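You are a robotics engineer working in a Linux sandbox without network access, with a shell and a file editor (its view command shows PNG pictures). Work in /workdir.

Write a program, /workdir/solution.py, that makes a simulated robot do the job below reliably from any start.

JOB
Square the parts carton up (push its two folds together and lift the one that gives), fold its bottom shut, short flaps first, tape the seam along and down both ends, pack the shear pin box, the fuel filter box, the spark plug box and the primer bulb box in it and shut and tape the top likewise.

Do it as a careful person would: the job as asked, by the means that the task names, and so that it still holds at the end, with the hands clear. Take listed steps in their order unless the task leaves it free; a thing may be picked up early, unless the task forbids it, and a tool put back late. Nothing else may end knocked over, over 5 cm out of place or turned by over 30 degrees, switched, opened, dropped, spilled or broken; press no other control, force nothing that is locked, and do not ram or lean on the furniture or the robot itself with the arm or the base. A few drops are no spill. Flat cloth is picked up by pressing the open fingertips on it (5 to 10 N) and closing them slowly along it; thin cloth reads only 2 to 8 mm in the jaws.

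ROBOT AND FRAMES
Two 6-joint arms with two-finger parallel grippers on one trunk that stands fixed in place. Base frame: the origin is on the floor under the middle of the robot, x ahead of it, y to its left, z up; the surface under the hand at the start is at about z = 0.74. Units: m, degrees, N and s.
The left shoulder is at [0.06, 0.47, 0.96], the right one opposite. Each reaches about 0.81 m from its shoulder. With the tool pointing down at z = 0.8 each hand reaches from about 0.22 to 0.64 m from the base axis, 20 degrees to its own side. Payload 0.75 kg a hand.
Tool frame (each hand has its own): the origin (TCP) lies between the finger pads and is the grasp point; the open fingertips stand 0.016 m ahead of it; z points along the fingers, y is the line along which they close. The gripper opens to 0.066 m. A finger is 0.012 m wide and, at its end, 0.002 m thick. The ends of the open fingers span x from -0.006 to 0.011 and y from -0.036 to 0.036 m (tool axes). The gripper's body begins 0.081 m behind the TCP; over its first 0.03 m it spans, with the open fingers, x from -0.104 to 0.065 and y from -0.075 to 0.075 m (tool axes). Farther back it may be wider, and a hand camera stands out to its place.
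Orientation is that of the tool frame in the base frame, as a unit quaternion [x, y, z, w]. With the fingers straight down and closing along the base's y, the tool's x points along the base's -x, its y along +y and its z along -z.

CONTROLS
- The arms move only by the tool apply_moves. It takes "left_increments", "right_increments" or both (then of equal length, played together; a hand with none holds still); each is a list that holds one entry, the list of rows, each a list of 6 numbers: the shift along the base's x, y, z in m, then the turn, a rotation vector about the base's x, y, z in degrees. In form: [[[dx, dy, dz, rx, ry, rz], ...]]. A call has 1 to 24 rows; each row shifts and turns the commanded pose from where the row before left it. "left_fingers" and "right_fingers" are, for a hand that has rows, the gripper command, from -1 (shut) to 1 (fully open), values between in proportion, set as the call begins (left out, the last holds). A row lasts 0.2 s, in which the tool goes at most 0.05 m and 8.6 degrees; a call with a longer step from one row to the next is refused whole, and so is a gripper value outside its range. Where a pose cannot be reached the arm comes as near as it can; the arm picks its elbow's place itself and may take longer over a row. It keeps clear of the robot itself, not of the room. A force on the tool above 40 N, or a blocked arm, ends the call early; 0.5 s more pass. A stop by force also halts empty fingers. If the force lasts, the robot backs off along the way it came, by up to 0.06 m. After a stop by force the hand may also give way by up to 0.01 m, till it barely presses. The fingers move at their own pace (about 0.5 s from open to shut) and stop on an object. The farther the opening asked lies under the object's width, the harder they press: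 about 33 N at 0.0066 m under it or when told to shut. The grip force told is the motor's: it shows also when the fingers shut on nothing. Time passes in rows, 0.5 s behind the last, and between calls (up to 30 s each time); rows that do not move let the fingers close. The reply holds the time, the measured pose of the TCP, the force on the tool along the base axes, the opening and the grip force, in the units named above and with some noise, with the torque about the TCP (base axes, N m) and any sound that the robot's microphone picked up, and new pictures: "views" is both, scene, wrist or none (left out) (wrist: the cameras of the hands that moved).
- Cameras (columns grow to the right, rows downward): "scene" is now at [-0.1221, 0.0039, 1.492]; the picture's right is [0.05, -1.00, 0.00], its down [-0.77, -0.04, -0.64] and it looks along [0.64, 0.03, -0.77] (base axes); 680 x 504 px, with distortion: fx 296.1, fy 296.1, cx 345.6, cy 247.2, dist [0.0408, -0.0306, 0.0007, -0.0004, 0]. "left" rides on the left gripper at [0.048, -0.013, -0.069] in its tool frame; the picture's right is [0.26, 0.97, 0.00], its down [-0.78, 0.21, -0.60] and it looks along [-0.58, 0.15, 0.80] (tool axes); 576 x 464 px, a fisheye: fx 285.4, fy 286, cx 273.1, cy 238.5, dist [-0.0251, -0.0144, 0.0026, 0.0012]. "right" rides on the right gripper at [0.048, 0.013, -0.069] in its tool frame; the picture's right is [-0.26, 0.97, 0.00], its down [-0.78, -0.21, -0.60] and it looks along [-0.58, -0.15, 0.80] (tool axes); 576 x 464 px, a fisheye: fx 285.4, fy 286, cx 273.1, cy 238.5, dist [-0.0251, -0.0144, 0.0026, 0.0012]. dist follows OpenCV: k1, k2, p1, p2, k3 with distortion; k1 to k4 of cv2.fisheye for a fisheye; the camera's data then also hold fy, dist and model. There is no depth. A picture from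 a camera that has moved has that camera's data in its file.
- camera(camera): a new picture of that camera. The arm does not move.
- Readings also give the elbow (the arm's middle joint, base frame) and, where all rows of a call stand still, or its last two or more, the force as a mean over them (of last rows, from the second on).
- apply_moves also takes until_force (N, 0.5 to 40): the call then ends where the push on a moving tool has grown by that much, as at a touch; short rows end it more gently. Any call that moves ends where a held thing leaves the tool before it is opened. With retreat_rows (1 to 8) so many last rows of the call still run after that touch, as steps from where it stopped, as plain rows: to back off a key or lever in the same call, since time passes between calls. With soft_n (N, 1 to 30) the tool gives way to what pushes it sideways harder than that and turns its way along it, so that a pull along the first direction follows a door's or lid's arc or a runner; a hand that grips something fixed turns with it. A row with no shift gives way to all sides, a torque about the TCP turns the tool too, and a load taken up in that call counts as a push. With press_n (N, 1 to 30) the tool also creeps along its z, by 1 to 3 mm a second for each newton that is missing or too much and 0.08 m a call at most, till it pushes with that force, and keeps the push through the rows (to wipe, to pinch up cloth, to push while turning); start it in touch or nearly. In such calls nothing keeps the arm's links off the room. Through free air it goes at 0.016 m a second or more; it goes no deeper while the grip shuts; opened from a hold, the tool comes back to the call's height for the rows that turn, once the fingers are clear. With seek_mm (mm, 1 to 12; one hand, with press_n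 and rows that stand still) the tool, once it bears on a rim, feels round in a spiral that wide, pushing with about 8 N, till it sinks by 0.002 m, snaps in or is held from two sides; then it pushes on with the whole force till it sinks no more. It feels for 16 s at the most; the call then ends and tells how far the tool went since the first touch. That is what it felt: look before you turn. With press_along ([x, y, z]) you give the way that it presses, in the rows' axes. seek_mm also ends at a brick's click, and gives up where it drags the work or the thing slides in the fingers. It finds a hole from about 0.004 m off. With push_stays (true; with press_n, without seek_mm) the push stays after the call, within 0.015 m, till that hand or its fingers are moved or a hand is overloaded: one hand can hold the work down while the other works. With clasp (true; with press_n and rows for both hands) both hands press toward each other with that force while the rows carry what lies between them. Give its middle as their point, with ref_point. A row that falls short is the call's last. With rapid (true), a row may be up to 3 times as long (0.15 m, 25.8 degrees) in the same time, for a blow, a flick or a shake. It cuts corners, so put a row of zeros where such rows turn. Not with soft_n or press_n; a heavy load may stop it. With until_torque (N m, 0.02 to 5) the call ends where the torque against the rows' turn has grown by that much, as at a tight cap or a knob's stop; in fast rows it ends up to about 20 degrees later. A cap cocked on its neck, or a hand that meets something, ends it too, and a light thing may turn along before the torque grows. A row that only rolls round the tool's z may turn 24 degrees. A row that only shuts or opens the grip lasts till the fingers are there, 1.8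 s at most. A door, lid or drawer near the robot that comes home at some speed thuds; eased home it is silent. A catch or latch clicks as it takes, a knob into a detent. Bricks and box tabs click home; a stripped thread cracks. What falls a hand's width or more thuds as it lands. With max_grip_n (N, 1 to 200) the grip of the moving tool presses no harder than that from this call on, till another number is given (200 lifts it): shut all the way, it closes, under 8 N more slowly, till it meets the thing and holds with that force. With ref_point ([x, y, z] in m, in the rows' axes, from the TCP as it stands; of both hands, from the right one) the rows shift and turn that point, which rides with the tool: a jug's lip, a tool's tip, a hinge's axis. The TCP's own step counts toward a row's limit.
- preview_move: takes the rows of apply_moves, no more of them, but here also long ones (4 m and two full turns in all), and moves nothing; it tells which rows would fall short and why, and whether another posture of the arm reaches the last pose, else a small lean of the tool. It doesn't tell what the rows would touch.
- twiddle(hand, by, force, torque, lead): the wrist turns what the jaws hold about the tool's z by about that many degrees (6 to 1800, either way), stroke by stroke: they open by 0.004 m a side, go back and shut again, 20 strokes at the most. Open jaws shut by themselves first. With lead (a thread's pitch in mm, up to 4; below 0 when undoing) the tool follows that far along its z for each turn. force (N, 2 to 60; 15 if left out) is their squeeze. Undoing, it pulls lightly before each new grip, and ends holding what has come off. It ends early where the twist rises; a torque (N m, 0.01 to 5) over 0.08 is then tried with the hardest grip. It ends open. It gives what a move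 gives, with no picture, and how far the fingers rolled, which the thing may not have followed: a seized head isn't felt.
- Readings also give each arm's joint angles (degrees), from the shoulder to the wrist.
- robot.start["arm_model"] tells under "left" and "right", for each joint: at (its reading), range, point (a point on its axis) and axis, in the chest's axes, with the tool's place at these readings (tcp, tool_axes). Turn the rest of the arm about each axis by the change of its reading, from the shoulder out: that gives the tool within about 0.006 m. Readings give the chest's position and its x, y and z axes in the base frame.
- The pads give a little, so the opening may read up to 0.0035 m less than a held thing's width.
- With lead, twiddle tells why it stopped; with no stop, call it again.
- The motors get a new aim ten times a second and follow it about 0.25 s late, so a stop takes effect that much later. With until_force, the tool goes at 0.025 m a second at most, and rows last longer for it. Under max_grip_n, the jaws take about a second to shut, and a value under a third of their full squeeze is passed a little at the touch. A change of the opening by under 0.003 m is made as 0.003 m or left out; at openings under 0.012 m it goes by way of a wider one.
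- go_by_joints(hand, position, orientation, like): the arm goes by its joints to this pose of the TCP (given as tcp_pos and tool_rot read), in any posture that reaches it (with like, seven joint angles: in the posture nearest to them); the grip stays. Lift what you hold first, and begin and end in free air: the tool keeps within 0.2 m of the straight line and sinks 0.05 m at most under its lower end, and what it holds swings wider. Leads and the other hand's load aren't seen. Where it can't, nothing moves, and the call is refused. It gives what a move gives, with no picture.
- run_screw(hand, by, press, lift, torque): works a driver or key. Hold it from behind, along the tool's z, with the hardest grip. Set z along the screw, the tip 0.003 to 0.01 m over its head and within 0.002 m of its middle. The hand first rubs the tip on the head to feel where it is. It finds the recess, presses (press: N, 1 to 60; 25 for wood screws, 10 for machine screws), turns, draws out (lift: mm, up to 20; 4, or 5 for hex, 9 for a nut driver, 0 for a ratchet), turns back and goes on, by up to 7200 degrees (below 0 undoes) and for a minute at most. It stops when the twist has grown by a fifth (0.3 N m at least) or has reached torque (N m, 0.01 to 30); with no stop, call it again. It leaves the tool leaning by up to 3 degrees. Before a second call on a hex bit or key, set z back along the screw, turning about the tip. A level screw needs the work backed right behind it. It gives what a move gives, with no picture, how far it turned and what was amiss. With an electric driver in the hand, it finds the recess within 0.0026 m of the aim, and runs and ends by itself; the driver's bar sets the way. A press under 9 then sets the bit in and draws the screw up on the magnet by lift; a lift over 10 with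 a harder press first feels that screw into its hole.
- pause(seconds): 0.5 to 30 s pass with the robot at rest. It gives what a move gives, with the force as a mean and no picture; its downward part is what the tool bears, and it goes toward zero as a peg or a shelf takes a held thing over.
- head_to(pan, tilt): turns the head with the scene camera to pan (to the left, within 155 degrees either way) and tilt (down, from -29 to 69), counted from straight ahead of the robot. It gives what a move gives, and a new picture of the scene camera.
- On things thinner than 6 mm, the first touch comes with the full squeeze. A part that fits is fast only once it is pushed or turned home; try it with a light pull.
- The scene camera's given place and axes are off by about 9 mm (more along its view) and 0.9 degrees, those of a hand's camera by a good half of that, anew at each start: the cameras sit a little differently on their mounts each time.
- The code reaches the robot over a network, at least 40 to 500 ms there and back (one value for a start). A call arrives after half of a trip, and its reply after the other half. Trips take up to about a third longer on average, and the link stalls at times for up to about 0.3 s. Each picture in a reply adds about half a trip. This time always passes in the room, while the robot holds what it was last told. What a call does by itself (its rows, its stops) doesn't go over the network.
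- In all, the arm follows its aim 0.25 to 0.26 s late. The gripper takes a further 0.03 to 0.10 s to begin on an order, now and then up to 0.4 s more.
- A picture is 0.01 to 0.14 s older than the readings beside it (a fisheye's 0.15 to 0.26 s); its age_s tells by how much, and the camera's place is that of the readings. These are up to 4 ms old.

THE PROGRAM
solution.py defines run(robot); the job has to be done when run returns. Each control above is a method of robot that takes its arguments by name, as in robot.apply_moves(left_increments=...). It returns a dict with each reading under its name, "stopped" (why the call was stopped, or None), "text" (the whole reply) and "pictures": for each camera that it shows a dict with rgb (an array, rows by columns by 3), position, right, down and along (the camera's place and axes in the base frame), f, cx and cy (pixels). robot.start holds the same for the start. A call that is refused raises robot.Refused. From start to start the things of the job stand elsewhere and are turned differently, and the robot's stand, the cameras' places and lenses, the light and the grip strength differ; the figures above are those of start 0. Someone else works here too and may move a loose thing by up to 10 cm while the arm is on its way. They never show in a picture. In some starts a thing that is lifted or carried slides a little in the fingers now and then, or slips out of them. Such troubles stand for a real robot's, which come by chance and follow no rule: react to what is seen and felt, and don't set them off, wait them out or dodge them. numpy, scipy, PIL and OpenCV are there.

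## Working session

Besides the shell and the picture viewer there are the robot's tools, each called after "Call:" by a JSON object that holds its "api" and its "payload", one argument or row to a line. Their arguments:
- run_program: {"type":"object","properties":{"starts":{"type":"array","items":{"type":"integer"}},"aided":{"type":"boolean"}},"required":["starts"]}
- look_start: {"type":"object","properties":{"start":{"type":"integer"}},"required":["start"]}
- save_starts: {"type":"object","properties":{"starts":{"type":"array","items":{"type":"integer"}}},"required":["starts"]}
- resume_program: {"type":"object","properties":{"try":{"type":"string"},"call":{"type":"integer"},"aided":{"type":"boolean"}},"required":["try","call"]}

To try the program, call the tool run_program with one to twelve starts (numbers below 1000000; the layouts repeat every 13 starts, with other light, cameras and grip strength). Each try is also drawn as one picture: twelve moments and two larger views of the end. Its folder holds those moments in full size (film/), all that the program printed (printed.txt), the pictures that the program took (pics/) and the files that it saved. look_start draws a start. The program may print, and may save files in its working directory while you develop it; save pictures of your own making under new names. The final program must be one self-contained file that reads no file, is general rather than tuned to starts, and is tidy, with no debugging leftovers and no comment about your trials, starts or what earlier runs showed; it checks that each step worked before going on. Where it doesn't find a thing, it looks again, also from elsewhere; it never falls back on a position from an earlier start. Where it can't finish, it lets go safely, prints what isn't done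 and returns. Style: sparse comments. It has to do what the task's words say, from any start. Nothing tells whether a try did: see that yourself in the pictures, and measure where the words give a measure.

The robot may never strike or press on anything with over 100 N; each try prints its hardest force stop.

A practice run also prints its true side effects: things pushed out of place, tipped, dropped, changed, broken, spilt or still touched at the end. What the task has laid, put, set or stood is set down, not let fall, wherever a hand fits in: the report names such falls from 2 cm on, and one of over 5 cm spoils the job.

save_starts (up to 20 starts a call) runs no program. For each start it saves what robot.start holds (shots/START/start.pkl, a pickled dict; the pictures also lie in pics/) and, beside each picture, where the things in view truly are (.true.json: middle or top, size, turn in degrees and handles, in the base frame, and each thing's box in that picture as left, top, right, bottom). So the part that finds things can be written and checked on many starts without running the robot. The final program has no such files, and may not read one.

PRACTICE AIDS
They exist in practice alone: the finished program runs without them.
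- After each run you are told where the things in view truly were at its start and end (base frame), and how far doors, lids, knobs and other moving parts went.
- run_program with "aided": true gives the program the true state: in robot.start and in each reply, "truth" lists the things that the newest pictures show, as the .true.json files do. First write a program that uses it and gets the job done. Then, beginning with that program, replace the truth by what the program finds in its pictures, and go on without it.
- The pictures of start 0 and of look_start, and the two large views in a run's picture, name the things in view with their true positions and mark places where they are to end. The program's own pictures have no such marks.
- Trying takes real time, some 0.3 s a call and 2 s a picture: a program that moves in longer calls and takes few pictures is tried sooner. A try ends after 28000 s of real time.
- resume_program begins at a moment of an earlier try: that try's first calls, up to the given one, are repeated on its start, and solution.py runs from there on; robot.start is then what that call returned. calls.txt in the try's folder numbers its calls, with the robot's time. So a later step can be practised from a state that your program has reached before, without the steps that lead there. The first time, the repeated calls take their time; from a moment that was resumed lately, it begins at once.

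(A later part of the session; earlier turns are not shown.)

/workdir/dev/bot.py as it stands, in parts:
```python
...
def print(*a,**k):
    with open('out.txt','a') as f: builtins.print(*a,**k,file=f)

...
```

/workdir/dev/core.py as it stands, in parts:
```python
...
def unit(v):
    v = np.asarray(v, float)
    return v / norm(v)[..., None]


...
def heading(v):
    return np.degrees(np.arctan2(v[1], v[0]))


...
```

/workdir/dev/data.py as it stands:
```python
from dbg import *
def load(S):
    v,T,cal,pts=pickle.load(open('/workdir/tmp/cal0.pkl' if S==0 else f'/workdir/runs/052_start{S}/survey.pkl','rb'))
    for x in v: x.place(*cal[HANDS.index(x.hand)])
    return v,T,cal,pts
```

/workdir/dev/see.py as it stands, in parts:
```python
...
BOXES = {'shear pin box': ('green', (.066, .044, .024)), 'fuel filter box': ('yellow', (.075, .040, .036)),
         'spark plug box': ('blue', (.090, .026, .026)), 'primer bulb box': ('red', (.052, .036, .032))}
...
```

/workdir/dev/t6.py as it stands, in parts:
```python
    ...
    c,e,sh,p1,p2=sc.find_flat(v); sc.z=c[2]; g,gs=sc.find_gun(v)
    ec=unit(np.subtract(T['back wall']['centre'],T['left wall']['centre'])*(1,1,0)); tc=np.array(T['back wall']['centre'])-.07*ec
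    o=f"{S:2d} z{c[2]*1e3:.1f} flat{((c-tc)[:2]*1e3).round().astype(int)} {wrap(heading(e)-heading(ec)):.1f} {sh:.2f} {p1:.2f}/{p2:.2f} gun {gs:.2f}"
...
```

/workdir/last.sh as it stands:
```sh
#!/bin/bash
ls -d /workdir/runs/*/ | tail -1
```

```bash
cd /workdir/dev; cat dbg.py; for f in e6 e8 e9 e10 e11; do echo "#### $f"; cat $f.py; done
```

```text
import builtins,pickle,json,os,time
from core import *
import core
np.set_printoptions(precision=4, suppress=True, linewidth=170)
def log(*a):
    with open('out.txt','a') as f: builtins.print(*a,file=f)
STRICT=[1]
class Spy:
    def __init__(s,robot):
        s.robot=robot; s.start=robot.start; s.n=0; s.truth={}; s.fresh={}; s.note(robot.start)
    def note(s,r):
        if r.get('truth'):
            s.fresh={t['name'].replace('parts carton','').strip() or 'carton':t for t in r['truth']}; s.truth.update(s.fresh)
    def __getattr__(s,name):
        def f(**k):
            r=getattr(s.robot,name)(**k); s.n+=1; s.note(r)
            ex=[l for l in r['text'].split('\n') if not l.startswith(('t:','left_','right_','chest','head','left joints','right joints','pictures','stops so far'))]
            if name!='camera' and (r['stopped'] or ex): log(f'  !! call {s.n}',' | '.join(ex) or r['stopped'])
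            if r['stopped'] and STRICT and 'until_force' not in k: raise SystemExit('stopped')
            return r
        return f
def show(b,tag='',hands=HANDS):
    o=f"[{b.api.n}] {tag} t={b.reply['t']}"
    for h in hands:
        p,R=b.pose(h); c,Rc=b.goal(h)
        o+=f"\n   {h[0]} p={p.round(3)} e={((p-c)*1e3).round(1)} er={turn_of(R@Rc.T).round(1)} F={np.round(b.reply[h+'_force']).astype(int)} w={b.width(h)} q={b.joints(h).round().astype(int)}"
    log(o)
def snap(b,tag='',cams=('scene',)):
    from PIL import Image
    T={}
    for c in cams:
        r=b.api.camera(camera=c); T.update(b.api.fresh)
        Image.fromarray(r['pictures'][c]['rgb']).save(f's{b.api.n:04d}_{tag}_{c}.png')
    short=lambda n:''.join(w[0] for w in n.split())
    log(f'   [{b.api.n}] {tag}',' '.join(f"{short(n)}={t['now']:.0f}" for n,t in sorted(T.items()) if 'now' in t and round(t['now'])!=0),*[f"| {n} {t.get('centre',t.get('top'))} y{t.get('yaw')} t{t.get('tilt','')}" for n,t in T.items() if n in SHOWN])
    return T
def checkpoint(b,name,state=None):
    b.call('pause',seconds=.5)
    pickle.dump((b.arm,b.api.n,b.api.truth,state),open(f'ck_{name}.pkl','wb')); log(f'CHECKPOINT {name} call {b.api.n}')
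def restore(robot,run,name):
    import glob
    b=Robot(Spy(robot)); b.arm,b.api.n,b.api.truth,state=pickle.load(open(glob.glob(f'/workdir/runs/{run}*/ck_{name}.pkl')[0],'rb'))
    return b,state
def jgo(b,h,p,R,**k):
    q=inverse(h,p,R); assert margin(q)>0,(h,p,q); b.swing({h:q},**k)
def brief(b,tag,hands=HANDS):
    log(f"[{b.api.n}] {tag} "+' | '.join(f"{h[0]} {(b.pose(h)[0]*1e3).round().astype(int)} e{((b.pose(h)[0]-b.goal(h)[0])*1e3).round().astype(int)} F{np.round(b.reply[h+'_force']).astype(int)} w{b.width(h)*1e3:.0f}" for h in hands))
SHOWN=['inside']
def gunpose(T,r,hd,phi):
    d=rot(Z,hd)[:,0]; u=cosd(phi)*d+sind(phi)*Z; w=np.cross(Z,d); G=np.column_stack([u,np.cross(w,u),w])
    return r+G@T[0],G@T[1]
OFF=vec(.0055,-.005,.0045); TABLE=.7445
def ctruth(b,tag='c',cams=('scene',)):
    """centre, long axis a, tube axis n (toward bottom), alpha; from the newest truth"""
    T=snap(b,tag,cams); g=lambda n,k='centre': np.array(T[n][k])
    n=np.array(next(T[w+' wall']['axis'] for w in('left','back','right') if w+' wall' in T)); n=unit(n)
    al=next((T[w+' wall']['now'] if w!='back' else 180-T[w+' wall']['now']) for w in('left','back','right') if w+' wall' in T)
    P={}
    for w,off in(('left',.044),('right',.044),('back',.048),('front',.048)):
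        for e,s in(('bottom',1),('top',-1)):
            if f'{w} {e} flap' in T: P[w]=g(f'{w} {e} flap','pivot')-s*off*n
        if w+' wall' in T: P[w]=g(w+' wall')
    if 'left' in P and 'right' in P: c=(P['left']+P['right'])/2; a=unit(P['right']-P['left'])
    else:
        c=(P['front']+P['back'])/2; a=unit(P['right']-c) if 'right' in P else unit(c-P['left'])
    log('      carton',(c*1e3).round().astype(int),'a',a.round(2),'n',n.round(2),'al',al)
    return c+OFF,a,n,al
#### e6
from dbg import *
import dbg
dbg.SHOWN[:]=[]
EDGE=vec(-.006,0,.016)
def at(tip,R,pt=EDGE): return tip-R@pt,R
def square(b,c,e):
    hd=heading(e); RL,RR=aim(hd,45),aim(hd+180,30)
    A=c-.17*e; l=A+Z*(.012*sind(45)+.0025); r=c+.17*e+Z*(.012*sind(30)+.002); B=A+.2*e+Z*.004
    two=lambda gap,up:{'left':[at(l-gap*e+Z*up,RL)],'right':[at(r+gap*e+Z*up,RR)]}
    b.swing({h:inverse(h,*p[0]) for h,p in two(.02,.08).items()},fingers={h:1 for h in HANDS})
    b.follow(two(.012,.005)); b.settle(*HANDS); b.follow(two(.004,0),step=.005,hold=0); b.follow(two(-.011,0),step=.005); brief(b,'push')
    arc=lambda a,rho: at(B+rho*(cosd(a)*e+sind(a)*Z),RR)
    for aa in ((5,10,15,20),(25,30,40),(50,60,70,80,90,95)):
        b.follow({'right':[arc(a,.128) for a in aa]},step=.005); brief(b,f'a{aa[-1]}'); snap(b,f'a{aa[-1]}')
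    b.follow({'left':[at(l-.03*e+Z*.02,RL),at(l-.17*e+Z*.09,RL)]},hold=0)
    b.follow({'right':[arc(a,.128) for a in range(100,166,5)]},step=.007); brief(b,'over'); snap(b,'over')
    b.follow({'right':[arc(a,.128+(165-a)*.0002) for a in range(160,85,-5)]},step=.01); b.shift('right',e*.04+Z*.02)
TIP=vec(0,0,.016)
def stand(b,h,c,n,al,to):
    s=SIDE[h]; k=np.cross(Z,-n)   # turning about k lifts n
    def pose(t,bend,depth=.047,drop=0,up=0):
        Q=rot(k,90*t); m=c+(to-c)*t; m[2]=TABLE+.119*sind(90*t)+.074*cosd(90*t)+up
        B=Q@rot(k,bend); z=B@(-n*cosd(40)-s*k*sind(40)); y=B@Z
        R=frame(z,np.cross(y,z)*s)
        return m+Q@(n*.048+Z*.072-k*.07*cosd(al))+B@n*depth-Z*drop,R
    p,R=pose(0,28,drop=.018); log(p,inverse(h,p,R))
    jgo(b,h,p+n*.035+Z*.1,R,fingers={h:1}); b.move(h,p+n*.04); b.settle(h); b.move(h,p,step=.01); show(b,'at',[h])
    b.move(h,*pose(0,28),grip=-1,step=.005,hold=4); brief(b,'pinch',[h]); ctruth(b,'pinch')
    for ts in ((.1,.2,.3),(.4,.5,.6),(.7,.8,.9,1)):
        b.follow({h:[pose(t,28*(1-t),up=.003) for t in ts]},step=.012,spin=4); brief(b,'t',[h]); 
    b.move(h,*pose(1,0),step=.004); b.move(h,grip=.3,hold=4); b.shift(h,Z*.06)

def shorts(b,c,a,rim,end=150):
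    """a points to the right hand's end"""
    out={'left':-a,'right':a}; R={h:aim(heading(-out[h]),18,SIDE[h]*90) for h in HANDS}
    def pose(h,ang,r=.04,off=0):
        d=-out[h]*sind(ang)+Z*cosd(ang); nrm=out[h]*cosd(ang)+Z*sind(ang)
        p=vec(c[0],c[1],rim-.004)+out[h]*.102+d*r+nrm*(.003+off)
        y=R[h][:,1]; return at(p,R[h],vec(0,.034*np.sign(y@-out[h]),.016))
    b.swing({h:inverse(h,*pose(h,0,.1,.02)) for h in HANDS},fingers={h:1 for h in HANDS})
    b.follow({h:[pose(h,0,.045,.015)] for h in HANDS}); b.settle(*HANDS); show(b,'pre'); snap(b,'pre')
    for aa in ((0,15,30,45),(60,75),(90,100),(110,120),(135,end)):
        b.follow({h:[pose(h,x) for x in aa] for h in HANDS},step=.006); brief(b,f's{aa[-1]}'); ctruth(b,f's{aa[-1]}')
    b.follow({h:[pose(h,x) for x in (135,120,105,90)]+[pose(h,75,.04,.01)] for h in HANDS},step=.008); ctruth(b,'back')
    b.follow({h:[(b.goal(h)[0]+Z*.08+out[h]*.03,R[h])] for h in HANDS}); ctruth(b,'clear')
#### e8
from e6 import *
def shear(b,c,a,al,m,to,yaw):
    top=c[2]+.048+.07
    def pose(h,c,a,al,up=0):
        m_=np.cross(Z,a)*np.sign(np.cross(Z,a0)@m); bb=a*cosd(al)+m_*sind(al); s=SIDE[h]
        p=vec(c[0],c[1],top-.012+up)+s*(.07*bb+.002*m_-.045*a)
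        return p,aim(heading(s*a),40)
    a0=a
    b.shift('right',Z*.02)
    b.swing({h:inverse(h,*pose(h,c,a,al,.06)) for h in HANDS},fingers={h:.5 for h in HANDS})
    b.follow({h:[pose(h,c,a,al)] for h in HANDS}); b.settle(*HANDS)
    b.follow({h:[pose(h,c,a,al)] for h in HANDS},fingers={h:-1 for h in HANDS},hold=4); brief(b,'pinch'); ctruth(b,'pinch')
    a1=rot(Z,yaw)@X
    for x in (np.linspace(al,110,5),(120,130,140),(146,153),(140,125,110,100,90)):
        b.follow({h:[pose(h,to,a1,v) for v in x] for h in HANDS},step=.01); brief(b,f'al{x[-1]}'); ctruth(b,f'al{x[-1]:.0f}')
    b.follow({h:[pose(h,to,a1,90)] for h in HANDS},fingers={h:.3 for h in HANDS},hold=4)
    b.follow({h:[pose(h,to,a1,90,.06)] for h in HANDS})
def run(robot):
    b,_=restore(robot,'024','upright')
    c,a,n,al=ctruth(b,'up')
    shear(b,c,a,al,X,vec(.39,0,0),-90)
    c,a,n,al=ctruth(b,'sheared'); checkpoint(b,'square')
    shorts(b,c,a,c[2]+.048); checkpoint(b,'shorts')
#### e9
from e6 import *
T0=(vec(-.1991,.0324,-.0006),frame(-Z,-X))
def both(b,f,xs,**k): return b.follow({h:[f(h,x) for x in xs] for h in HANDS},**k)
def yaw90(b,h,c,a,to,yaw):
    top=c[2]+.048+.07; y0=heading(a); s=SIDE[h]
    def pose(t,up=0):
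        a=rot(Z,y0+(yaw-y0)*t)@X; m=np.cross(Z,a); p=c+(to-c)*t
        return vec(p[0],p[1],top-.014+up)+.072*m,aim(heading(s*a),40)
    b.swing({h:inverse(h,*pose(0,.06))},fingers={h:.5})
    b.move(h,*pose(0)); b.settle(h); b.move(h,grip=-1,hold=4)
    b.follow({h:[pose(t,.012) for t in np.linspace(0,1,13)]},hold=0); b.move(h,*pose(1)); show(b,'yawed',[h])
    b.move(h,grip=.3,hold=4); b.move(h,*pose(1,.06))
def longs(b,c,a,rim):
    a=a*np.sign(a[0])
    m=np.cross(Z,a); out={'left':m,'right':-m}; R={'left':aim(heading(-m),55),'right':aim(heading(m),45)}
    def pose(h,ang,r=.04,off=0):
        d=-out[h]*sind(ang)+Z*cosd(ang); nrm=out[h]*cosd(ang)+Z*sind(ang)
        return at(vec(c[0],c[1],rim)+out[h]*.072+d*r+nrm*(.003+off)-a*.02*SIDE[h],R[h],TIP)
    both(b,lambda h,x:(b.goal(h)[0]+out[h]*.08,b.goal(h)[1]),[0],hold=0)
    b.swing({h:inverse(h,*pose(h,0,.06,.05)) for h in HANDS},fingers={h:1 for h in HANDS})
    both(b,lambda h,x:pose(h,0,.045,.012),[0]); b.settle(*HANDS); snap(b,'pre')
    for aa in ((0,15,30,45),(60,75),(90,),(100,)):
        both(b,pose,aa,step=.006); brief(b,f'l{aa[-1]}'); snap(b,f'l{aa[-1]}')
    both(b,pose,(90,75,60,45,30,15),step=.008); snap(b,'back')
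    both(b,pose,(30,45,60,75,90,97),step=.008)
    p=vec(c[0],c[1],rim+.004)-a*.04
    b.follow({'left':[at(p+m*.025+Z*.006,R['left'],TIP),at(p-m*.012+Z*.006,R['left'],TIP),at(p-m*.012-Z*.006,R['left'],TIP)]},step=.006); brief(b,'across'); snap(b,'across')
    b.follow({'right':[pose('right',90,.04,.03),pose('right',0,.1,.1)]}); brief(b,'held'); snap(b,'held',('scene','left'))
def getgun(b,c,yaw):
    h='right'; G=rot(Z,yaw); p=c+G@vec(-.058,-.018,0); R=aim(yaw)
    jgo(b,h,p+Z*.12,R,fingers={h:1}); b.move(h,p+Z*.03); b.settle(h); b.move(h,p,step=.01); b.move(h,grip=-1,hold=4); brief(b,'grip',[h]); b.shift(h,Z*.2)
def run(robot):
    b,_=restore(robot,'026','shorts')
    c,a,n,al=ctruth(b,'c')
    b.shift('left',Y*.1); yaw90(b,'right',c,a,vec(.37,-.06,0),-180)
    c,a,n,al=ctruth(b,'c'); checkpoint(b,'yawed')
    longs(b,c,a,c[2]+.048); c,a,n,al=ctruth(b,'c'); checkpoint(b,'held')
    getgun(b,vec(.445,-.406,.769)+OFF,10)
    jgo(b,'right',*gunpose(T0,vec(.53,-.2,.98),180,-90)); show(b); snap(b,'gun',('scene','right')); checkpoint(b,'gun',(c,a))
#### e10
from e9 import *
def shorts2(b,c,a,rim,end=167,fresh=True):
    out={'left':-a,'right':a}; R={h:aim(heading(-out[h]),15,SIDE[h]*90) for h in HANDS}
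    def pose(h,ang,r=.042,off=0):
        d=-out[h]*sind(ang)+Z*cosd(ang); nrm=out[h]*cosd(ang)+Z*sind(ang)
        p=vec(c[0],c[1],rim-.004)+out[h]*.102+d*r+nrm*(.003+off)
        y=R[h][:,1]; return at(p,R[h],vec(0,.034*np.sign(y@-out[h]),.016))
    if fresh:
        b.swing({h:inverse(h,*pose(h,0,.1,.02)) for h in HANDS},fingers={h:1 for h in HANDS})
        both(b,lambda h,x:pose(h,0,.045,.015),[0]); b.settle(*HANDS); both(b,pose,(0,15,30,45,60),step=.008,hold=0)
    else: both(b,lambda h,x:pose(h,60,off=.01),[0]); b.settle(*HANDS)
    both(b,pose,(75,90,105,120,135,145,155,end),step=.008); brief(b,f's{end}'); snap(b,f's{end}')
    both(b,pose,(150,135,120,105,90,70),step=.008,hold=0)
    b.follow({h:[(b.goal(h)[0]+Z*.08+out[h]*.03,R[h])] for h in HANDS})
def run(robot):
    b,_=restore(robot,'026','shorts')
    c,a,n,al=ctruth(b,'c'); shorts2(b,c,a,c[2]+.048,fresh=False)
    c,a,n,al=ctruth(b,'c')
    b.shift('left',Y*.1); yaw90(b,'right',c,a,vec(.37,-.06,0),-180)
    c,a,n,al=ctruth(b,'c'); checkpoint(b,'yawed')
    longs(b,c,a,c[2]+.048); c,a,n,al=ctruth(b,'c'); checkpoint(b,'held')
    getgun(b,vec(.445,-.406,.769)+OFF,10)
    jgo(b,'right',*gunpose(T0,vec(.53,-.2,.98),180,-90)); show(b); snap(b,'gun',('scene','right')); checkpoint(b,'gun',(c,a))
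#### e11
from e10 import *
ROLLER=vec(.141,-.05,0); GRIP=vec(-.058,-.018,0)
HEAD=np.array([ROLLER+vec(.0125*cosd(a),.0125*sind(a),w) for a in range(0,360,20) for w in(-.029,.026)])
def gframe(hd,phi):
    d=rot(Z,hd)[:,0]; u=cosd(phi)*d+sind(phi)*Z; w=np.cross(Z,d); return np.column_stack([u,np.cross(w,u),w])
def gpose(r,G): return r+G@(GRIP-ROLLER),G@DOWN
def raise_gun(b,c,yaw):
    h='right'; G0=rot(Z,yaw); r0=c+G0@ROLLER; p,R=gpose(r0,G0)
    jgo(b,h,p+Z*.12,R,fingers={h:1}); b.move(h,p+Z*.03); b.settle(h); b.move(h,p,step=.01); b.move(h,grip=-1,hold=4); brief(b,'grip',[h])
    w=turn_of(gframe(180,-125)@G0.T)
    def pose(t):
        G=turn(w*t)@G0; return gpose(vec(r0[0],r0[1],TABLE+.002*min(1,4*t)-((HEAD-ROLLER)@G[2]).min()),G)
    b.follow({h:[pose(t) for t in np.linspace(0,1,16)]}); brief(b,'stood',[h]); gtruth(b,'stood'); b.shift(h,Z*.2)
def gtruth(b,tag,cams=('scene',)):
    t=snap(b,tag,cams)
    if t and 'red tape gun' in t:
        t=t['red tape gun']; p,R=b.pose('right'); log('      gun in tool',((np.array(t['centre'])+OFF-p)@R*1e3).round(),((np.array(t.get('handles',[[0,0,0]])[0])+OFF-p)@R*1e3).round(),t['tilt'])
def run(robot):
    b,_=restore(robot,'030','held'); h='right'
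    c,a,n,al=ctruth(b,'c'); a=a*np.sign(a[0]); hd=heading(-a); top=vec(c[0],c[1],c[2]+.050)
    raise_gun(b,vec(.445,-.406,.769)+OFF,10)
    P=lambda s,z,phi: gpose(top+a*s+Z*z,gframe(hd,phi)); L=.104+.0125
    b.move(h,*P(L+.02,.05,-80)); b.settle(h); gtruth(b,'above',('scene','right')); checkpoint(b,'gun',(top,a))
    b.move(h,*P(L+.015,-.05,-75)); b.settle(h); brief(b,'down')
    for s,z,phi in ((L,-.05,-75),(L-.01,-.05,-75),(L-.02,-.05,-75),(L-.02,-.025,-75),(L-.015,.003,-75),(L-.02,.008,-75),(.08,.006,-80),(.05,.006,-80)):
        b.move(h,*P(s,z,phi),step=.006); brief(b,f'{s:.3f} {z}'); gtruth(b,f's{s*1e3:.0f}z{z*1e3:.0f}',('scene','right'))
    checkpoint(b,'top',(top,a))
```

```bash
cd /workdir/dev; for f in e16 e17 e19 e20 e22 e23; do echo "#### $f"; cat $f.py; done; cat ../dry.py ../sc.sh ../mos.py
```

```text
#### e16
from e15 import *
def lay_gun(b,c,yaw):
    h='right'; G0=rot(Z,yaw); r0=c+G0@ROLLER; w=turn_of(gframe(180,-125)@G0.T)
    def pose(t,up=0):
        G=turn(w*t)@G0; return gpose(vec(r0[0],r0[1],TABLE+up+.008*min(1,4*t)-((HEAD-ROLLER)@G[2]).min()),G)
    b.move(h,*pose(1,.2)); b.move(h,*pose(1,.01)); brief(b,'over',[h])
    b.follow({h:[pose(t) for t in np.linspace(1,0,16)]},hold=0); b.arm[h].load=0,vec(0,0,0); b.move(h,*pose(0)); brief(b,'laid',[h]); gtruth(b,'laid')
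    b.move(h,grip=1,hold=4); b.shift(h,Z*.12); gtruth(b,'gun')
def flip(b,c,a,to,yaw):
    a=a*np.sign(a[0]); y0=heading(a)
    def pose(h,t,f=0,gap=0,up=0):
        Q=rot(Z,y0+(yaw-y0)*t); m=Q@Y*SIDE[h]; mid=c+(to-c)*t; ang=180*t
        low=max(.104*sind(ang)+.118*cosd(ang),.104*sind(ang)-.05*cosd(ang))
        mid[2]=TABLE+low+up; T=Q@rot(Y,-ang)
        R=T@aim(-90*SIDE[h],90-20*cosd(ang)*1,180)
        p,R=at(mid+m*(.074+gap+.002),R,TIP); return p,R,wrench(-f*m,R@TIP)
    return pose
def run(robot):
    b,(top,a,off)=restore(robot,'042','down'); h='right'; hd=heading(-a); m=np.cross(Z,a); L=.104; r=.0125
    def P(s,z,phi,fs=0,fz=0):
        c=top+a*(s+off[0])+Z*(z+off[1]); p,R=gpose(c,gframe(hd,phi)); return p,R,wrench(fs*a+fz*Z,c-p)
    def go(tag,*poses,**k):
        b.follow({h:list(poses)},step=.006,spin=3,**k); p,R=b.pose(h); x=p+R@DOWN.T@(ROLLER-GRIP)-top; brief(b,f'{tag} roller {(vec(x@a,x@m,x[2])*1e3).round()}',[h])
    for z,phi in ((-.05,-145),(-.045,-135),(-.042,-128),(-.04,-120)): go('cut',P(-L-r,z,phi,5))
    go('off',P(-L-r,-.04,-125),P(-L-r-.025,-.035,-122),P(-L-r-.025,.04,-115))
    lay_gun(b,vec(.445,-.406,.769)+OFF,10)
    b.move('left',b.goal('left')[0]+Z*.01); b.shift('left',vec(0,.1,.1)); ctruth(b,'end'); checkpoint(b,'free')
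if __name__=='__main__':
    for sense in (1,-1):
      for roll in (0,180):
        for h in HANDS:
            q=None; Q=[]
            for t in np.linspace(0,1,7):
                ang=180*t; m=Y*SIDE[h]; R=rot(Y,sense*ang)@aim(-90*SIDE[h],90-20*cosd(ang),roll)
                p,R=at(vec(.39,-.08,TABLE+max(.104*sind(ang)+.118*cosd(ang),.104*sind(ang)-.05*cosd(ang)))+m*.076,R,TIP)
                q=inverse(h,p,R,q); Q.append(q)
            print(sense,roll,h,[x.round().astype(int).tolist() for x in Q[::2]])
#### e17
from e16 import *
def flip(b,c,a,to,yaw,f=11):
    a=a*np.sign(a[0]); y0=heading(a); half=[.074]
    def pose(h,t,f=0,gap=0,up=0):
        Q=rot(Z,y0+(yaw-y0)*t); m=Q@Y*SIDE[h]; mid=c+(to-c)*t; ang=180*t; T=Q@rot(Y,-ang)
        mid[2]=TABLE+up+.104*sind(ang)+max(.118*cosd(ang),-.05*cosd(ang))
        p,R=at(mid+T@Z*.01+m*(half[0]+gap),T@aim(-90*SIDE[h],90+22*t,180)); return p,R,wrench(-f*m,R@EDGE)
    b.swing({h:inverse(h,*pose(h,0,0,.05,.1)[:2]) for h in HANDS},fingers={h:1 for h in HANDS})
    both(b,lambda h,x:pose(h,0,0,.012),[0]); b.settle(*HANDS); both(b,lambda h,x:pose(h,0,x),[0,f],step=.006); brief(b,'clasp')
    half[0]=norm(np.subtract(*[b.pose(h)[0]+b.pose(h)[1]@EDGE for h in HANDS]))/2; log(half); both(b,lambda h,x:pose(h,0,x),[f]); pass
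    both(b,lambda h,x:pose(h,0,f,0,.02),[0])
    for ts in ((0,.25),(.25,.5),(.5,.75),(.75,1)):
        both(b,lambda h,t:pose(h,t,f,0,.02),np.linspace(*ts,9)[1:]); brief(b,f't{ts[1]}'); pass
    both(b,lambda h,x:pose(h,1,f,0,0),[0],step=.005); brief(b,'down')
    b.follow({h:[pose(h,1),pose(h,1,0,.04,.01)] for h in HANDS},step=.01)
    b.follow({h:[pose(h,1,0,.07,.18)] for h in HANDS})
def splay(b,c,a,rim):
    a=a*np.sign(a[0]); m=np.cross(Z,a); out={'left':m,'right':-m}; R={h:aim(heading(-out[h]),20,90) for h in HANDS}
    def pose(h,ang,r=.045,off=0):
        d=out[h]*sind(ang)+Z*cosd(ang); nrm=-out[h]*cosd(ang)+Z*sind(ang)
        p=vec(c[0],c[1],rim)+out[h]*.072+d*r+nrm*(.003+off)
        return at(p,R[h],vec(0,.034*np.sign(R[h][:,1]@-out[h]),.016))
    b.swing({h:inverse(h,*pose(h,0,.11,.015)) for h in HANDS},fingers={h:1 for h in HANDS})
    both(b,lambda h,x:pose(h,0,.045,.012),[0]); b.settle(*HANDS); show(b,'pre'); snap(b,'pre')
    for aa in ((0,15,30,45),(60,75,90),(105,115)):
        both(b,pose,aa,step=.008); brief(b,f'p{aa[-1]}'); ctruth(b,f'p{aa[-1]}')
    both(b,pose,(100,85,70,55),step=.008); b.follow({h:[(b.goal(h)[0]+Z*.1,R[h])] for h in HANDS}); ctruth(b,'splayed')
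def run(robot):
    b,_=restore(robot,'043','free')
    c,a,n,al=ctruth(b,'c'); flip(b,c,a,vec(.415,-.11,0),0)
    c,a,n,al=ctruth(b,'flipped'); checkpoint(b,'flipped')
    splay(b,c,a,c[2]+.048); checkpoint(b,'splayed')
#### e19
from e17 import *
BOX={'shear pin box':(.066,.044,.024),'fuel filter box':(.075,.04,.036),'spark plug box':(.09,.026,.026),'primer bulb box':(.052,.036,.032)}
def grip(w): return 2*w/.066-1
def boxes(b,c,a,cams):
    T=snap(b,'boxes',cams); m=np.cross(Z,a)
    for n in BOX:
        if n in T:
            d=np.array(T[n]['centre'])+OFF-c
            if norm(d[:2])<.1: log('      ',n[:5],(vec(d@a,d@m,d[2]+c[2]-TABLE)*1e3).round(),'yaw',T[n].get('yaw'),'tilt',T[n].get('tilt'))
def pack(b,h,name,s,lat,floor,tilt):
    c,a,n,al=ctruth(b,'c'); a=a*np.sign(a[0])
    L,W,H=BOX[name]; m=np.cross(Z,a); g=H-.012+.016
    for k in range(3):
        t=b.api.truth[name]; p=np.array(t['centre'])+OFF; hd=-SIDE[h]*30; hd=hd+wrap(t['yaw']-hd,180)
        R=aim(hd); jgo(b,h,p+Z*.12,R,fingers={h:1}); b.move(h,p+Z*.05); b.settle(h); b.look(h)
        if norm(np.array(b.api.truth[name]['centre'])+OFF-p)<.003: break
    b.move(h,vec(p[0],p[1],TABLE+g)); b.settle(h)
    b.move(h,grip=-1,max_grip_n=12,hold=12); brief(b,'grip',[h]); b.shift(h,Z*.06,hold=0)
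    R=rot(m,-np.sign(s)*np.clip((abs(s)-.016)/.0014,0,9))@aim(heading(-SIDE[h]*m),tilt); q=c+a*s+m*lat; q[2]=TABLE+floor+g
    log((R[:,2]@a).round(2),s)
    b.move(h,vec(q[0],q[1]+SIDE[h]*.2,TABLE+.18+g),aim(heading(-SIDE[h]*m),20),hold=0)
    b.move(h,vec(q[0],q[1],TABLE+.18+g),aim(heading(-SIDE[h]*m),20),hold=0); b.move(h,q+Z*.1,R); b.settle(h); b.move(h,q+Z*.003,step=.01); brief(b,'in',[h]); ctruth(b,'in')
    b.move(h,grip=grip(W+.007),hold=4,max_grip_n=200); b.move(h,q+Z*.1,hold=0); b.move(h,q+Z*.17,aim(heading(-SIDE[h]*m),20)); boxes(b,c,a,(h,)); b.move(h,vec(.36,SIDE[h]*.28,.97),aim(-SIDE[h]*40,10))
def shorts3(b,c,a,rim,end=167,lean=35):
    m=np.cross(Z,a); out={'left':-a,'right':a}
    R={}
    for h in HANDS:
        R0=aim(heading(-SIDE[h]*m),lean); R[h]=rot(np.cross(Z,out[h]),15)@R0
    def pose(h,ang,r=.042,off=0):
        d=-out[h]*sind(ang)+Z*cosd(ang); nrm=out[h]*cosd(ang)+Z*sind(ang)
        p=vec(c[0],c[1],rim-.004)+out[h]*.102+d*r+nrm*(.003+off)
        y=R[h][:,1]; return at(p,R[h],vec(0,.034*np.sign(y@-out[h]),.016))
    b.swing({h:inverse(h,*pose(h,0,.11,.02)) for h in HANDS},fingers={h:1 for h in HANDS})
    both(b,lambda h,x:pose(h,0,.045,.015),[0]); b.settle(*HANDS); show(b,'pre'); snap(b,'pre')
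    both(b,pose,(0,15,30,45,60,75,90),step=.008); brief(b,'s90'); snap(b,'s90')
    both(b,pose,(105,120,135,145,155,end),step=.008); brief(b,f's{end}'); snap(b,f's{end}')
    both(b,pose,(150,135,120,105,90,70),step=.008,hold=0)
    b.follow({h:[(b.goal(h)[0]+Z*.08+m*SIDE[h]*.05,R[h])] for h in HANDS})
def run(robot):
    b,_=restore(robot,'047','splayed')
    c,a,n,al=ctruth(b,'c'); a=a*np.sign(a[0])
    b.follow({h:[(vec(.36,SIDE[h]*.28,.97),aim(-SIDE[h]*40,10))] for h in HANDS})
    pack(b,'right','shear pin box',-.026,.028,.008,10)
    pack(b,'left','fuel filter box',.022,.024,.008,0)
    pack(b,'left','spark plug box',.015,.018,.044,0)
    pack(b,'right','primer bulb box',-.027,-.037,.008,0)
    c,a,n,al=ctruth(b,'packed'); a=a*np.sign(a[0]); checkpoint(b,'packed')
    shorts3(b,c,a,c[2]+.048); c,a,n,al=ctruth(b,'shorts'); checkpoint(b,'shorts')
#### e20
from e19 import *
def carry(b,c,a,to,yaw,f=10):
    a=a*np.sign(a[0]); y0=heading(a); half=[.074]
    def pose(h,t,f=0,gap=0,up=0):
        Q=rot(Z,y0+(yaw-y0)*t); m=Q@Y*SIDE[h]; mid=c+(to-c)*t; mid[2]=TABLE+up+.062
        p,R=at(mid+m*(half[0]+gap),Q@aim(-90*SIDE[h],80)); return p,R,wrench(-f*m,R@EDGE)
    b.swing({h:inverse(h,*pose(h,0,0,.09,.12)[:2]) for h in HANDS},fingers={h:1 for h in HANDS},hold=0)
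    b.follow({h:[pose(h,0,0,.07,0),pose(h,0,0,.012)] for h in HANDS}); b.settle(*HANDS); both(b,lambda h,x:pose(h,0,x),[0,f],step=.006); brief(b,'clasp'); snap(b,'clasp')
    half[0]=norm(np.subtract(*[b.pose(h)[0]+b.pose(h)[1]@EDGE for h in HANDS]))/2
    both(b,lambda h,t:pose(h,t,f,0,.012),np.linspace(0,1,4),step=.01,hold=0); both(b,lambda h,x:pose(h,1,f),[0],step=.005); brief(b,'down')
    b.follow({h:[pose(h,1),pose(h,1,0,.07,0),pose(h,1,0,.09,.15)] for h in HANDS},step=.015)
def splay2(b,c,a,rim,end=105):
    a=a*np.sign(a[0]); m=np.cross(Z,a); out={'left':m,'right':-m}; R={h:aim(heading(-out[h]),10,90) for h in HANDS}
    def pose(h,ang,r=.05,off=0):
        d=out[h]*sind(ang)+Z*cosd(ang); nrm=-out[h]*cosd(ang)+Z*sind(ang)
        p=vec(c[0],c[1],rim)+out[h]*.072+d*r+nrm*(.003+off)
        return at(p,R[h],vec(0,.034*np.sign(R[h][:,1]@-out[h]),.016))
    b.swing({h:inverse(h,*pose(h,0,.1,.015)) for h in HANDS},fingers={h:1 for h in HANDS})
    both(b,lambda h,x:pose(h,0,.05,.012),[0]); b.settle(*HANDS)
    for aa in ((0,15,30,45),(60,75,90),(end,)):
        both(b,pose,aa,step=.008); brief(b,f'p{aa[-1]}'); ctruth(b,f'p{aa[-1]}')
    both(b,pose,(90,70,55),step=.008); b.follow({h:[(b.goal(h)[0]+Z*.1+out[h]*.03,R[h])] for h in HANDS})
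def shorts3(b,c,a,rim,end=167,lean=34):
    m=np.cross(Z,a); out={'left':-a,'right':a}
    R={h:rot(np.cross(Z,out[h]),t)@aim(heading(-SIDE[h]*m),lean) for h,t in (('left',12),('right',-5))}
    def pose(h,ang,r=.042,off=0):
        d=-out[h]*sind(ang)+Z*cosd(ang); nrm=out[h]*cosd(ang)+Z*sind(ang)
        p=vec(c[0],c[1],rim-.004)+out[h]*.102+d*r+nrm*(.003+off)-m*SIDE[h]*.02
        y=R[h][:,1]; pt=vec(0,.034*np.sign(y@-out[h]),.016); return *at(p,R[h],pt),wrench(-nrm*np.clip(ang/30,0,3),R[h]@pt)
    b.swing({h:inverse(h,pose(h,0,.06,.025)[0]+m*SIDE[h]*.12,R[h]) for h in HANDS},fingers={h:1 for h in HANDS},hold=0)
    b.follow({h:[pose(h,0,.06,.025),pose(h,0,.045,.012)] for h in HANDS}); b.settle(*HANDS); show(b,'pre'); snap(b,'pre')
    both(b,pose,(0,15,30,45,60,75,90),step=.008); brief(b,'s90'); snap(b,'s90')
    both(b,pose,(105,120,135,145,155,end),step=.008); brief(b,f's{end}'); snap(b,f's{end}')
    both(b,pose,(150,135,120,105,90,70),step=.008,hold=0)
    b.follow({h:[(b.goal(h)[0]+Z*.08+m*SIDE[h]*.1,R[h])] for h in HANDS})
def park(b,h,name,to,yaw):
    for k in range(3):
        t=b.api.truth[name]; p=np.array(t['centre'])+OFF; hd=30+wrap(t['yaw']-30,180)
        R=aim(hd,30); jgo(b,h,p+Z*.1,R,fingers={h:1}); b.move(h,p+Z*.05); b.settle(h); b.look(h)
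        if norm(np.array(b.api.truth[name]['centre'])+OFF-p)<.003: break
    b.move(h,vec(p[0],p[1],TABLE+.028)); b.move(h,grip=-1,max_grip_n=12,hold=12); b.shift(h,Z*.06,hold=0)
    b.move(h,vec(*to,.83),aim(yaw,30)); b.move(h,vec(*to,TABLE+.03)); b.move(h,grip=1,hold=3,max_grip_n=200); b.shift(h,Z*.1)
    b.api.truth[name].update(centre=vec(*to,.756)-OFF,yaw=yaw)
def run(robot):
    b,_=restore(robot,'043','free')
    c,a,n,al=ctruth(b,'c'); flip(b,c,a,vec(.385,0,0),0)
    c,a,n,al=ctruth(b,'flipped'); splay2(b,c,a,c[2]+.048); checkpoint(b,'splayed')
    b.follow({h:[(vec(.36,SIDE[h]*.28,.97),aim(-SIDE[h]*40,10))] for h in HANDS})
    pack(b,'right','shear pin box',-.026,.028,.008,10)
    pack(b,'left','fuel filter box',.022,.024,.008,0)
    pack(b,'left','spark plug box',.015,.018,.044,0)
    park(b,'right','primer bulb box',(.5,-.25),40)
    pack(b,'right','primer bulb box',-.027,-.037,.008,0)
    c,a,n,al=ctruth(b,'packed'); checkpoint(b,'packed')
    carry(b,c,a,vec(.415,-.115,0),0)
    c,a,n,al=ctruth(b,'carried'); a=a*np.sign(a[0]); checkpoint(b,'carried')
    shorts3(b,c,a,c[2]+.048); c,a,n,al=ctruth(b,'shorts'); checkpoint(b,'shorts')
#### e22
from e20 import *
def longs2(b,c,a,rim):
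    m=np.cross(Z,a); out={'left':m,'right':-m}; R={'left':aim(heading(-m),55),'right':aim(heading(m),45)}
    def pose(h,ang,r=.04,off=0):
        d=-out[h]*sind(ang)+Z*cosd(ang); nrm=out[h]*cosd(ang)+Z*sind(ang)
        return at(vec(c[0],c[1],rim)+out[h]*.072+d*r+nrm*(.003+off)-a*.02*SIDE[h],R[h],TIP)
    b.swing({h:inverse(h,*pose(h,0,.09,.11)) for h in HANDS},fingers={h:1 for h in HANDS},hold=0)
    both(b,lambda h,x:pose(h,0,.022,.08),[0]); b.settle(*HANDS); snap(b,'pre')
    both(b,lambda h,x:pose(h,0,.03,.025),[0],step=.008); snap(b,'up')
    for aa in ((0,15,30,45),(60,75,90,97)):
        both(b,pose,aa,step=.006); brief(b,f'l{aa[-1]}'); ctruth(b,f'l{aa[-1]}')
    p=vec(c[0],c[1],rim+.004)-a*.04
    b.follow({'left':[at(p+m*.025+Z*.006,R['left'],TIP),at(p-m*.012+Z*.006,R['left'],TIP),at(p-m*.012-Z*.006,R['left'],TIP)]},step=.006); brief(b,'across')
    b.follow({'right':[pose('right',90,.04,.03),pose('right',0,.1,.1)]}); brief(b,'held')
def tape(b,top,a,low=-150,depth=-.046,fw=5.5):
    h='right'; hd=heading(-a); m=np.cross(Z,a); L=.104; r=.0125
    b.arm[h].load=4,vec(-.08,.018,0); off=vec(0,0)
    def P(s,z,phi,fs=0,fz=0):
        c=top+a*(s+off[0])+Z*(z+off[1]); p,R=gpose(c,gframe(hd,phi)); return p,R,wrench(fs*a+fz*Z,c-p)
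    RL=aim(heading(-m),55)
    def H(lat,f,up=0):
        p,R=at(top-a*.04+m*lat+Z*(.004+up),RL,TIP); return p,R,wrench(-f*Z,R@TIP)
    def go(tag,*poses,**k):
        b.follow({h:list(poses)},step=.006,spin=3,**k); p,R=b.pose(h); x=p+R@DOWN.T@(ROLLER-GRIP)-top; brief(b,f'{tag} roller {(vec(x@a,x@m,x[2])*1e3).round()}',[h])
        if tag in('land','on','top','down','cut2'): gtruth(b,tag)
        return vec(x@a,x[2])
    b.move('left',*H(-.012,15)); brief(b,'press')
    b.move(h,*P(L+r+.015,.04,-100)); b.move(h,*P(L+r+.012,-.035,-100)); b.settle(h)
    off[0]=go('land',P(L+r,-.035,-100),P(L+r,-.035,-100,-5.5))[0]-L-r
    go('up',P(L+r,-.035,-100,-5.5,1),P(L+r,.018,-100,-5.5,2),P(L+r-.005,.035,-100,-3,1))
    off[1]=go('over',P(L-.018,.035,-100,-2),P(L-.018,r+.006,-100,-2),P(L-.018,r+.004,-100,-2,-5))[1]-r
    off[1]=go('on',P(L-.018,r,-100,-2,-7),P(.05,r,-90,-2,-7))[1]-r
    b.move(h,*P(.05,r,-90,0,-7))
    b.follow({'left':[H(-.012,0),H(-.012,0,.008),H(.048,0,.008),H(.048,0),H(.048,18)]},step=.008); brief(b,'aside')
    off[1]=go('top',P(-.04,r,-88,-2,-7),P(-.075,r,-92,-2,-7))[1]-r; ctruth(b,'top'); checkpoint(b,'top',(top,a,off))
    go('lean',P(-.075,r,-105,0,-4),P(-.09,r,-120,0,-4))
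    go('corner',P(-L,r,-132,-1,-5),P(-L-r,r-.002,-142,-2,-3),P(-L-r-.008,0,low,0,-1),P(-L-r-.006,-.008,low,0,-1))
    for k in range(2): off[0]=go('feel',P(-L-r,-.008,low,fw,0))[0]+L+r
    go('down',P(-L-r,depth,low,fw,-1))
    go('cut',P(-L-r,-.045,-140,5),P(-L-r,-.042,-128,5)); go('cut2',P(-L-r,-.04,-120,5))
    go('off',P(-L-r,-.04,-125),P(-L-r-.025,-.035,-122),P(-L-r-.025,.04,-115))
def run(robot):
    b,_=restore(robot,'049','packed')
    c,a,n,al=ctruth(b,'packed'); carry(b,c,a,vec(.415,-.115,0),0)
    c,a,n,al=ctruth(b,'carried'); a=a*np.sign(a[0]); checkpoint(b,'carried')
    shorts3(b,c,a,c[2]+.048); c,a,n,al=ctruth(b,'shorts'); a=a*np.sign(a[0]); checkpoint(b,'shorts')
    longs2(b,c,a,c[2]+.048); c,a,n,al=ctruth(b,'held'); a=a*np.sign(a[0]); checkpoint(b,'held')
    raise_gun(b,vec(.453,-.406,.769)+OFF,11); tape(b,vec(c[0],c[1],c[2]+.05),a)
    lay_gun(b,vec(.445,-.406,.769)+OFF,10)
    b.move('left',b.goal('left')[0]+Z*.01); b.shift('left',vec(0,.1,.1)); ctruth(b,'end'); checkpoint(b,'free')
#### e23
from dbg import *
def run(robot):
    b=Robot(Spy(robot)); views=survey(b); t=time.time(); cal,points=calibrate(views); log('cal s',time.time()-t,len(points),cal[:,0].round(1).tolist())
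    for h,(o,m) in zip(HANDS,cal):
        a=b.arm[h]; a.offset,a.mount=o,m; a.q=a.q+o
    pickle.dump((views,b.api.truth,cal,points),open('survey.pkl','wb')); checkpoint(b,'cal')
"""dry.py eN c=(..) a=(..) ... : runs dev/eN.run with a robot that only checks reach; ctruth returns successive given values"""
import sys,pickle,glob,types; sys.path.insert(0,'/workdir/dev')
import dbg,core
from dbg import *
vals=[eval(a) for a in sys.argv[2:]]
class Dry(Robot):
    def __init__(s): s.reply={'stopped':None,'t':0,'left_force':[0]*3,'right_force':[0]*3}; s.api=types.SimpleNamespace(n=0,truth={}); s.low={}
    def call(s,name,**k): return s.reply
    def pose(s,h): return s.goal(h)
    def joints(s,h): return s.arm[h].q
    def width(s,h): return 0
    def play(s,tr,*a,**k):
        for h,t in tr.items():
            for q in t:
                q=q[:6]
                m=min(margin(q),q[2]-20,abs(q[4])+5)
                if m<s.low.get(h,(99,))[0]: s.low[h]=(m,q.round())
        return Robot.play(s,tr,*a,**k)
def restore(robot,run,name):
    b=Dry(); b.arm,b.api.n,b.api.truth,st=pickle.load(open(glob.glob(f'/workdir/runs/{run}*/ck_{name}.pkl')[0],'rb')); return b,st
def ctruth(b,*a):
    v=vals.pop(0) if len(vals)>1 else vals[0]
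    return vec(*v[0])+OFF,rot(Z,v[1])@X,vec(*v[2]) if len(v)>2 else Z,v[3] if len(v)>3 else 90
def brief(b,tag='',*a):
    if b.low and min(v[0] for v in b.low.values())<12: print(tag,{h:(round(v[0]),v[1].astype(int).tolist()) for h,v in b.low.items()})
    b.low={}
dbg.restore=restore; dbg.ctruth=ctruth; dbg.brief=dbg.show=dbg.snap=dbg.checkpoint=brief; dbg.log=lambda *a:None
dbg.snap=lambda b,*a:(brief(b,*a),{})[1]; Dry.look=lambda *a:None
__import__(sys.argv[1]).run(None); print('dry ok')
#!/bin/bash
# newest run: log and all scene snaps
cd /workdir; D=$(./last.sh); cut -c1-220 ${D}out.txt | grep -v "boxes bbf"; python3 mos.py ${1:-4} ${2:-1} $(for f in ${D}s0*scene.png; do echo $f:${3:-150,100,530,370}; done) >/dev/null
import sys
from PIL import Image, ImageDraw
# usage: mos.py ncols scale file[:l,t,r,b] ...
import os; os.path.exists('/workdir/tmp/m.png') and os.remove('/workdir/tmp/m.png')
nc=int(sys.argv[1]); sc=float(sys.argv[2]); ims=[]
for a in sys.argv[3:]:
    f,*c=a.split(':'); f=sorted(__import__('glob').glob(f))[-1]; m=Image.open(f).convert('RGB')
    if c: m=m.crop(tuple(map(int,c[0].split(','))))
    m=m.resize((int(m.width*sc),int(m.height*sc)),Image.LANCZOS)
    ImageDraw.Draw(m).text((2,2),f.split('/')[-1][:-4],fill=(255,255,0))
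    ims.append(m)
w=max(m.width for m in ims);h=max(m.height for m in ims)
W=Image.new('RGB',(w*nc,h*((len(ims)+nc-1)//nc)))
for i,m in enumerate(ims): W.paste(m,(w*(i%nc),h*(i//nc)))
W.save('/workdir/tmp/m.png'); print(W.size)
```

View /workdir/start0/pics/000_scene.png

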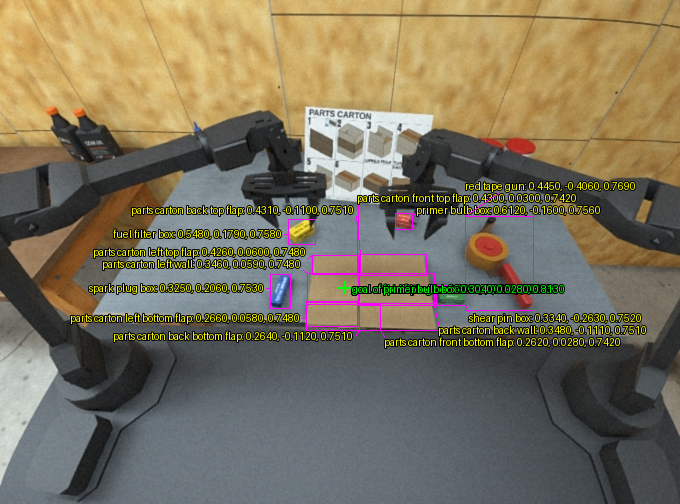

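```bash
cd /workdir/dev; cat > t7.py <<'E'
from data import *
from see import *
for S in range(13):
    v,T,cal,pts=load(S)
    ec=unit(np.subtract(T['back wall']['centre'],T['left wall']['centre'])*(1,1,0)); tc=np.array(T['back wall']['centre'])-.07*ec
    f=lambda n: f"({T[n]['centre'][0]:.2f},{T[n]['centre'][1]:.2f},{T[n].get('yaw',0):.0f})" if n in T else '-'
    print(S,f"flat ({tc[0]:.3f},{tc[1]:.3f},{heading(ec):.0f}) gun",f('red tape gun'),*[n[:2]+f(n) for n in BOXES],'leaf',f('leaflet'))
v,T,cal,pts=load(7); print(T['leaflet']); print(list(T))
E
python3 t7.py; cat t4.py; python3 t4.py
```

```text
0 flat (0.347,-0.041,-89) gun (0.45,-0.41,10) sh(0.33,-0.26,-90) fu(0.55,0.18,134) sp(0.33,0.21,172) pr(0.61,-0.16,-104) leaf -
1 flat (0.421,-0.046,-88) gun (0.52,-0.45,20) sh(0.35,-0.28,173) fu(0.41,0.19,-82) sp(0.34,0.23,-99) pr(0.45,-0.25,-66) leaf (0.75,-0.02,-98)
2 flat (0.485,-0.252,-104) gun (0.53,-0.64,14) sh(0.35,-0.46,-180) fu(0.49,0.12,-10) sp(0.49,-0.01,-27) pr(0.49,-0.49,180) leaf (0.73,-0.14,-100)
3 flat (0.468,0.177,75) gun - sh(0.59,-0.16,-71) fu(0.27,0.28,-36) sp(0.25,0.13,-24) pr(0.66,0.09,6) leaf (0.70,0.44,-31)
4 flat (0.431,-0.104,-84) gun (0.54,-0.47,11) sh(0.30,-0.33,38) fu(0.34,0.14,-149) sp(0.44,0.19,56) pr(0.51,-0.32,-176) leaf (0.75,0.00,-106)
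5 flat (0.336,-0.120,-83) gun (0.46,-0.52,17) sh(0.33,-0.33,30) fu(0.55,0.01,143) sp(0.34,0.17,-57) pr(0.56,-0.27,113) leaf -
6 flat (0.467,0.123,-54) gun - sh(0.59,-0.15,38) fu(0.32,0.35,62) sp(0.25,0.28,-26) pr(0.64,-0.07,137) leaf (0.61,0.35,-58)
7 flat (0.419,-0.026,-93) gun (0.49,-0.43,23) sh(0.32,-0.24,-73) fu(0.51,0.20,-161) sp(0.30,0.22,156) pr(0.55,-0.21,-28) leaf (0.77,0.14,-105)
8 flat (0.408,-0.004,-98) gun (0.54,-0.41,1) sh(0.28,-0.23,59) fu(0.53,0.24,111) sp(0.38,0.28,143) pr(0.42,-0.25,133) leaf -
9 flat (0.352,-0.043,-90) gun (0.49,-0.42,2) sh(0.43,-0.30,16) fu(0.40,0.25,55) sp(0.26,0.23,-7) pr(0.29,-0.30,102) leaf (0.64,0.04,-103)
10 flat (0.435,-0.064,-75) gun (0.40,-0.47,27) sh(0.28,-0.28,86) fu(0.33,0.30,-4) sp(0.41,0.15,-177) pr(0.49,-0.28,35) leaf (0.72,-0.09,-79)
11 flat (0.506,-0.099,-87) gun (0.42,-0.38,7) sh(0.30,-0.23,-122) fu(0.39,0.22,-115) sp(0.55,0.18,29) pr(0.32,-0.12,54) leaf -
12 flat (0.450,-0.050,-90) gun (0.49,-0.44,10) sh(0.37,-0.26,-96) fu(0.47,0.24,123) sp(0.36,0.21,-86) pr(0.50,-0.28,-108) leaf -
{'name': 'leaflet', 'centre': [0.766, 0.135, 0.873], 'size': [0.42, 0.193, 0.265], 'yaw': -105.0, 'tilt': 0, 'foot_top_z': [0.74, 1.005]}
['shear pin box', 'inside', 'fuel filter box', 'spark plug box', 'primer bulb box', 'left bottom flap', 'left wall', 'front bottom flap', 'left top flap', 'front top flap', 'back bottom flap', 'back wall', 'back top flap', 'leaflet', 'red tape gun', 'carton', 'right bottom flap', 'right wall']
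from data import *
from chk2 import mosaic
from PIL import Image
import warnings; warnings.simplefilter('ignore')
xs=np.arange(1.15,-.05,-.005); ys=np.arange(.95,-.95,-.005); ims=[]
for S in range(13):
    v,T,cal,pts=load(S)
    z=pts[(pts[:,2]>.72)&(pts[:,2]<.77),2]; h,e=np.histogram(z,np.arange(.72,.77,.001)); zt=e[np.convolve(h,[1,2,1],'same').argmax()]+.0005
    print(S,len(pts),zt.round(4),h.max(),np.percentile(z,[10,25,50,75]))
    im=np.nan_to_num(np.nanmedian(mosaic(v,zt,xs,ys),0)).astype(np.uint8).copy()
    for p in pts:
        if .79<p[2]<1.3: cv2.circle(im,(int((.95-p[1])/.005),int((1.15-p[0])/.005)),1,(255,int(np.clip((p[2]-.79)*1200,0,255)),255),-1)
    cv2.putText(im,str(S),(4,16),0,.6,(255,255,0),2); ims.append(im)
ims+=[ims[0]*0]*3
Image.fromarray(np.vstack([np.hstack(ims[i:i+4]) for i in range(0,16,4)])).save('../tmp/m.png')
0 506 0.7575 7 [0.7376 0.7454 0.7546 0.7604]
1 655 0.7645 10 [0.7391 0.7509 0.7574 0.7646]
2 760 0.7635 20 [0.7416 0.7471 0.7588 0.7635]
3 894 0.7675 10 [0.7387 0.7435 0.7516 0.7659]
4 655 0.7665 12 [0.7415 0.7469 0.7525 0.765 ]
5 550 0.7665 12 [0.7385 0.7474 0.7557 0.766 ]
6 986 0.7645 15 [0.7385 0.7474 0.7528 0.7638]
7 645 0.7645 21 [0.7411 0.7492 0.7554 0.7642]
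8 538 0.7675 13 [0.7405 0.7505 0.7565 0.7673]
9 545 0.7665 10 [0.7373 0.7477 0.7527 0.7638]
10 586 0.7665 14 [0.7397 0.7482 0.7536 0.7638]
11 640 0.7655 19 [0.7388 0.7486 0.7586 0.7651]
12 612 0.7685 11 [0.737  0.7462 0.7554 0.7671]
```

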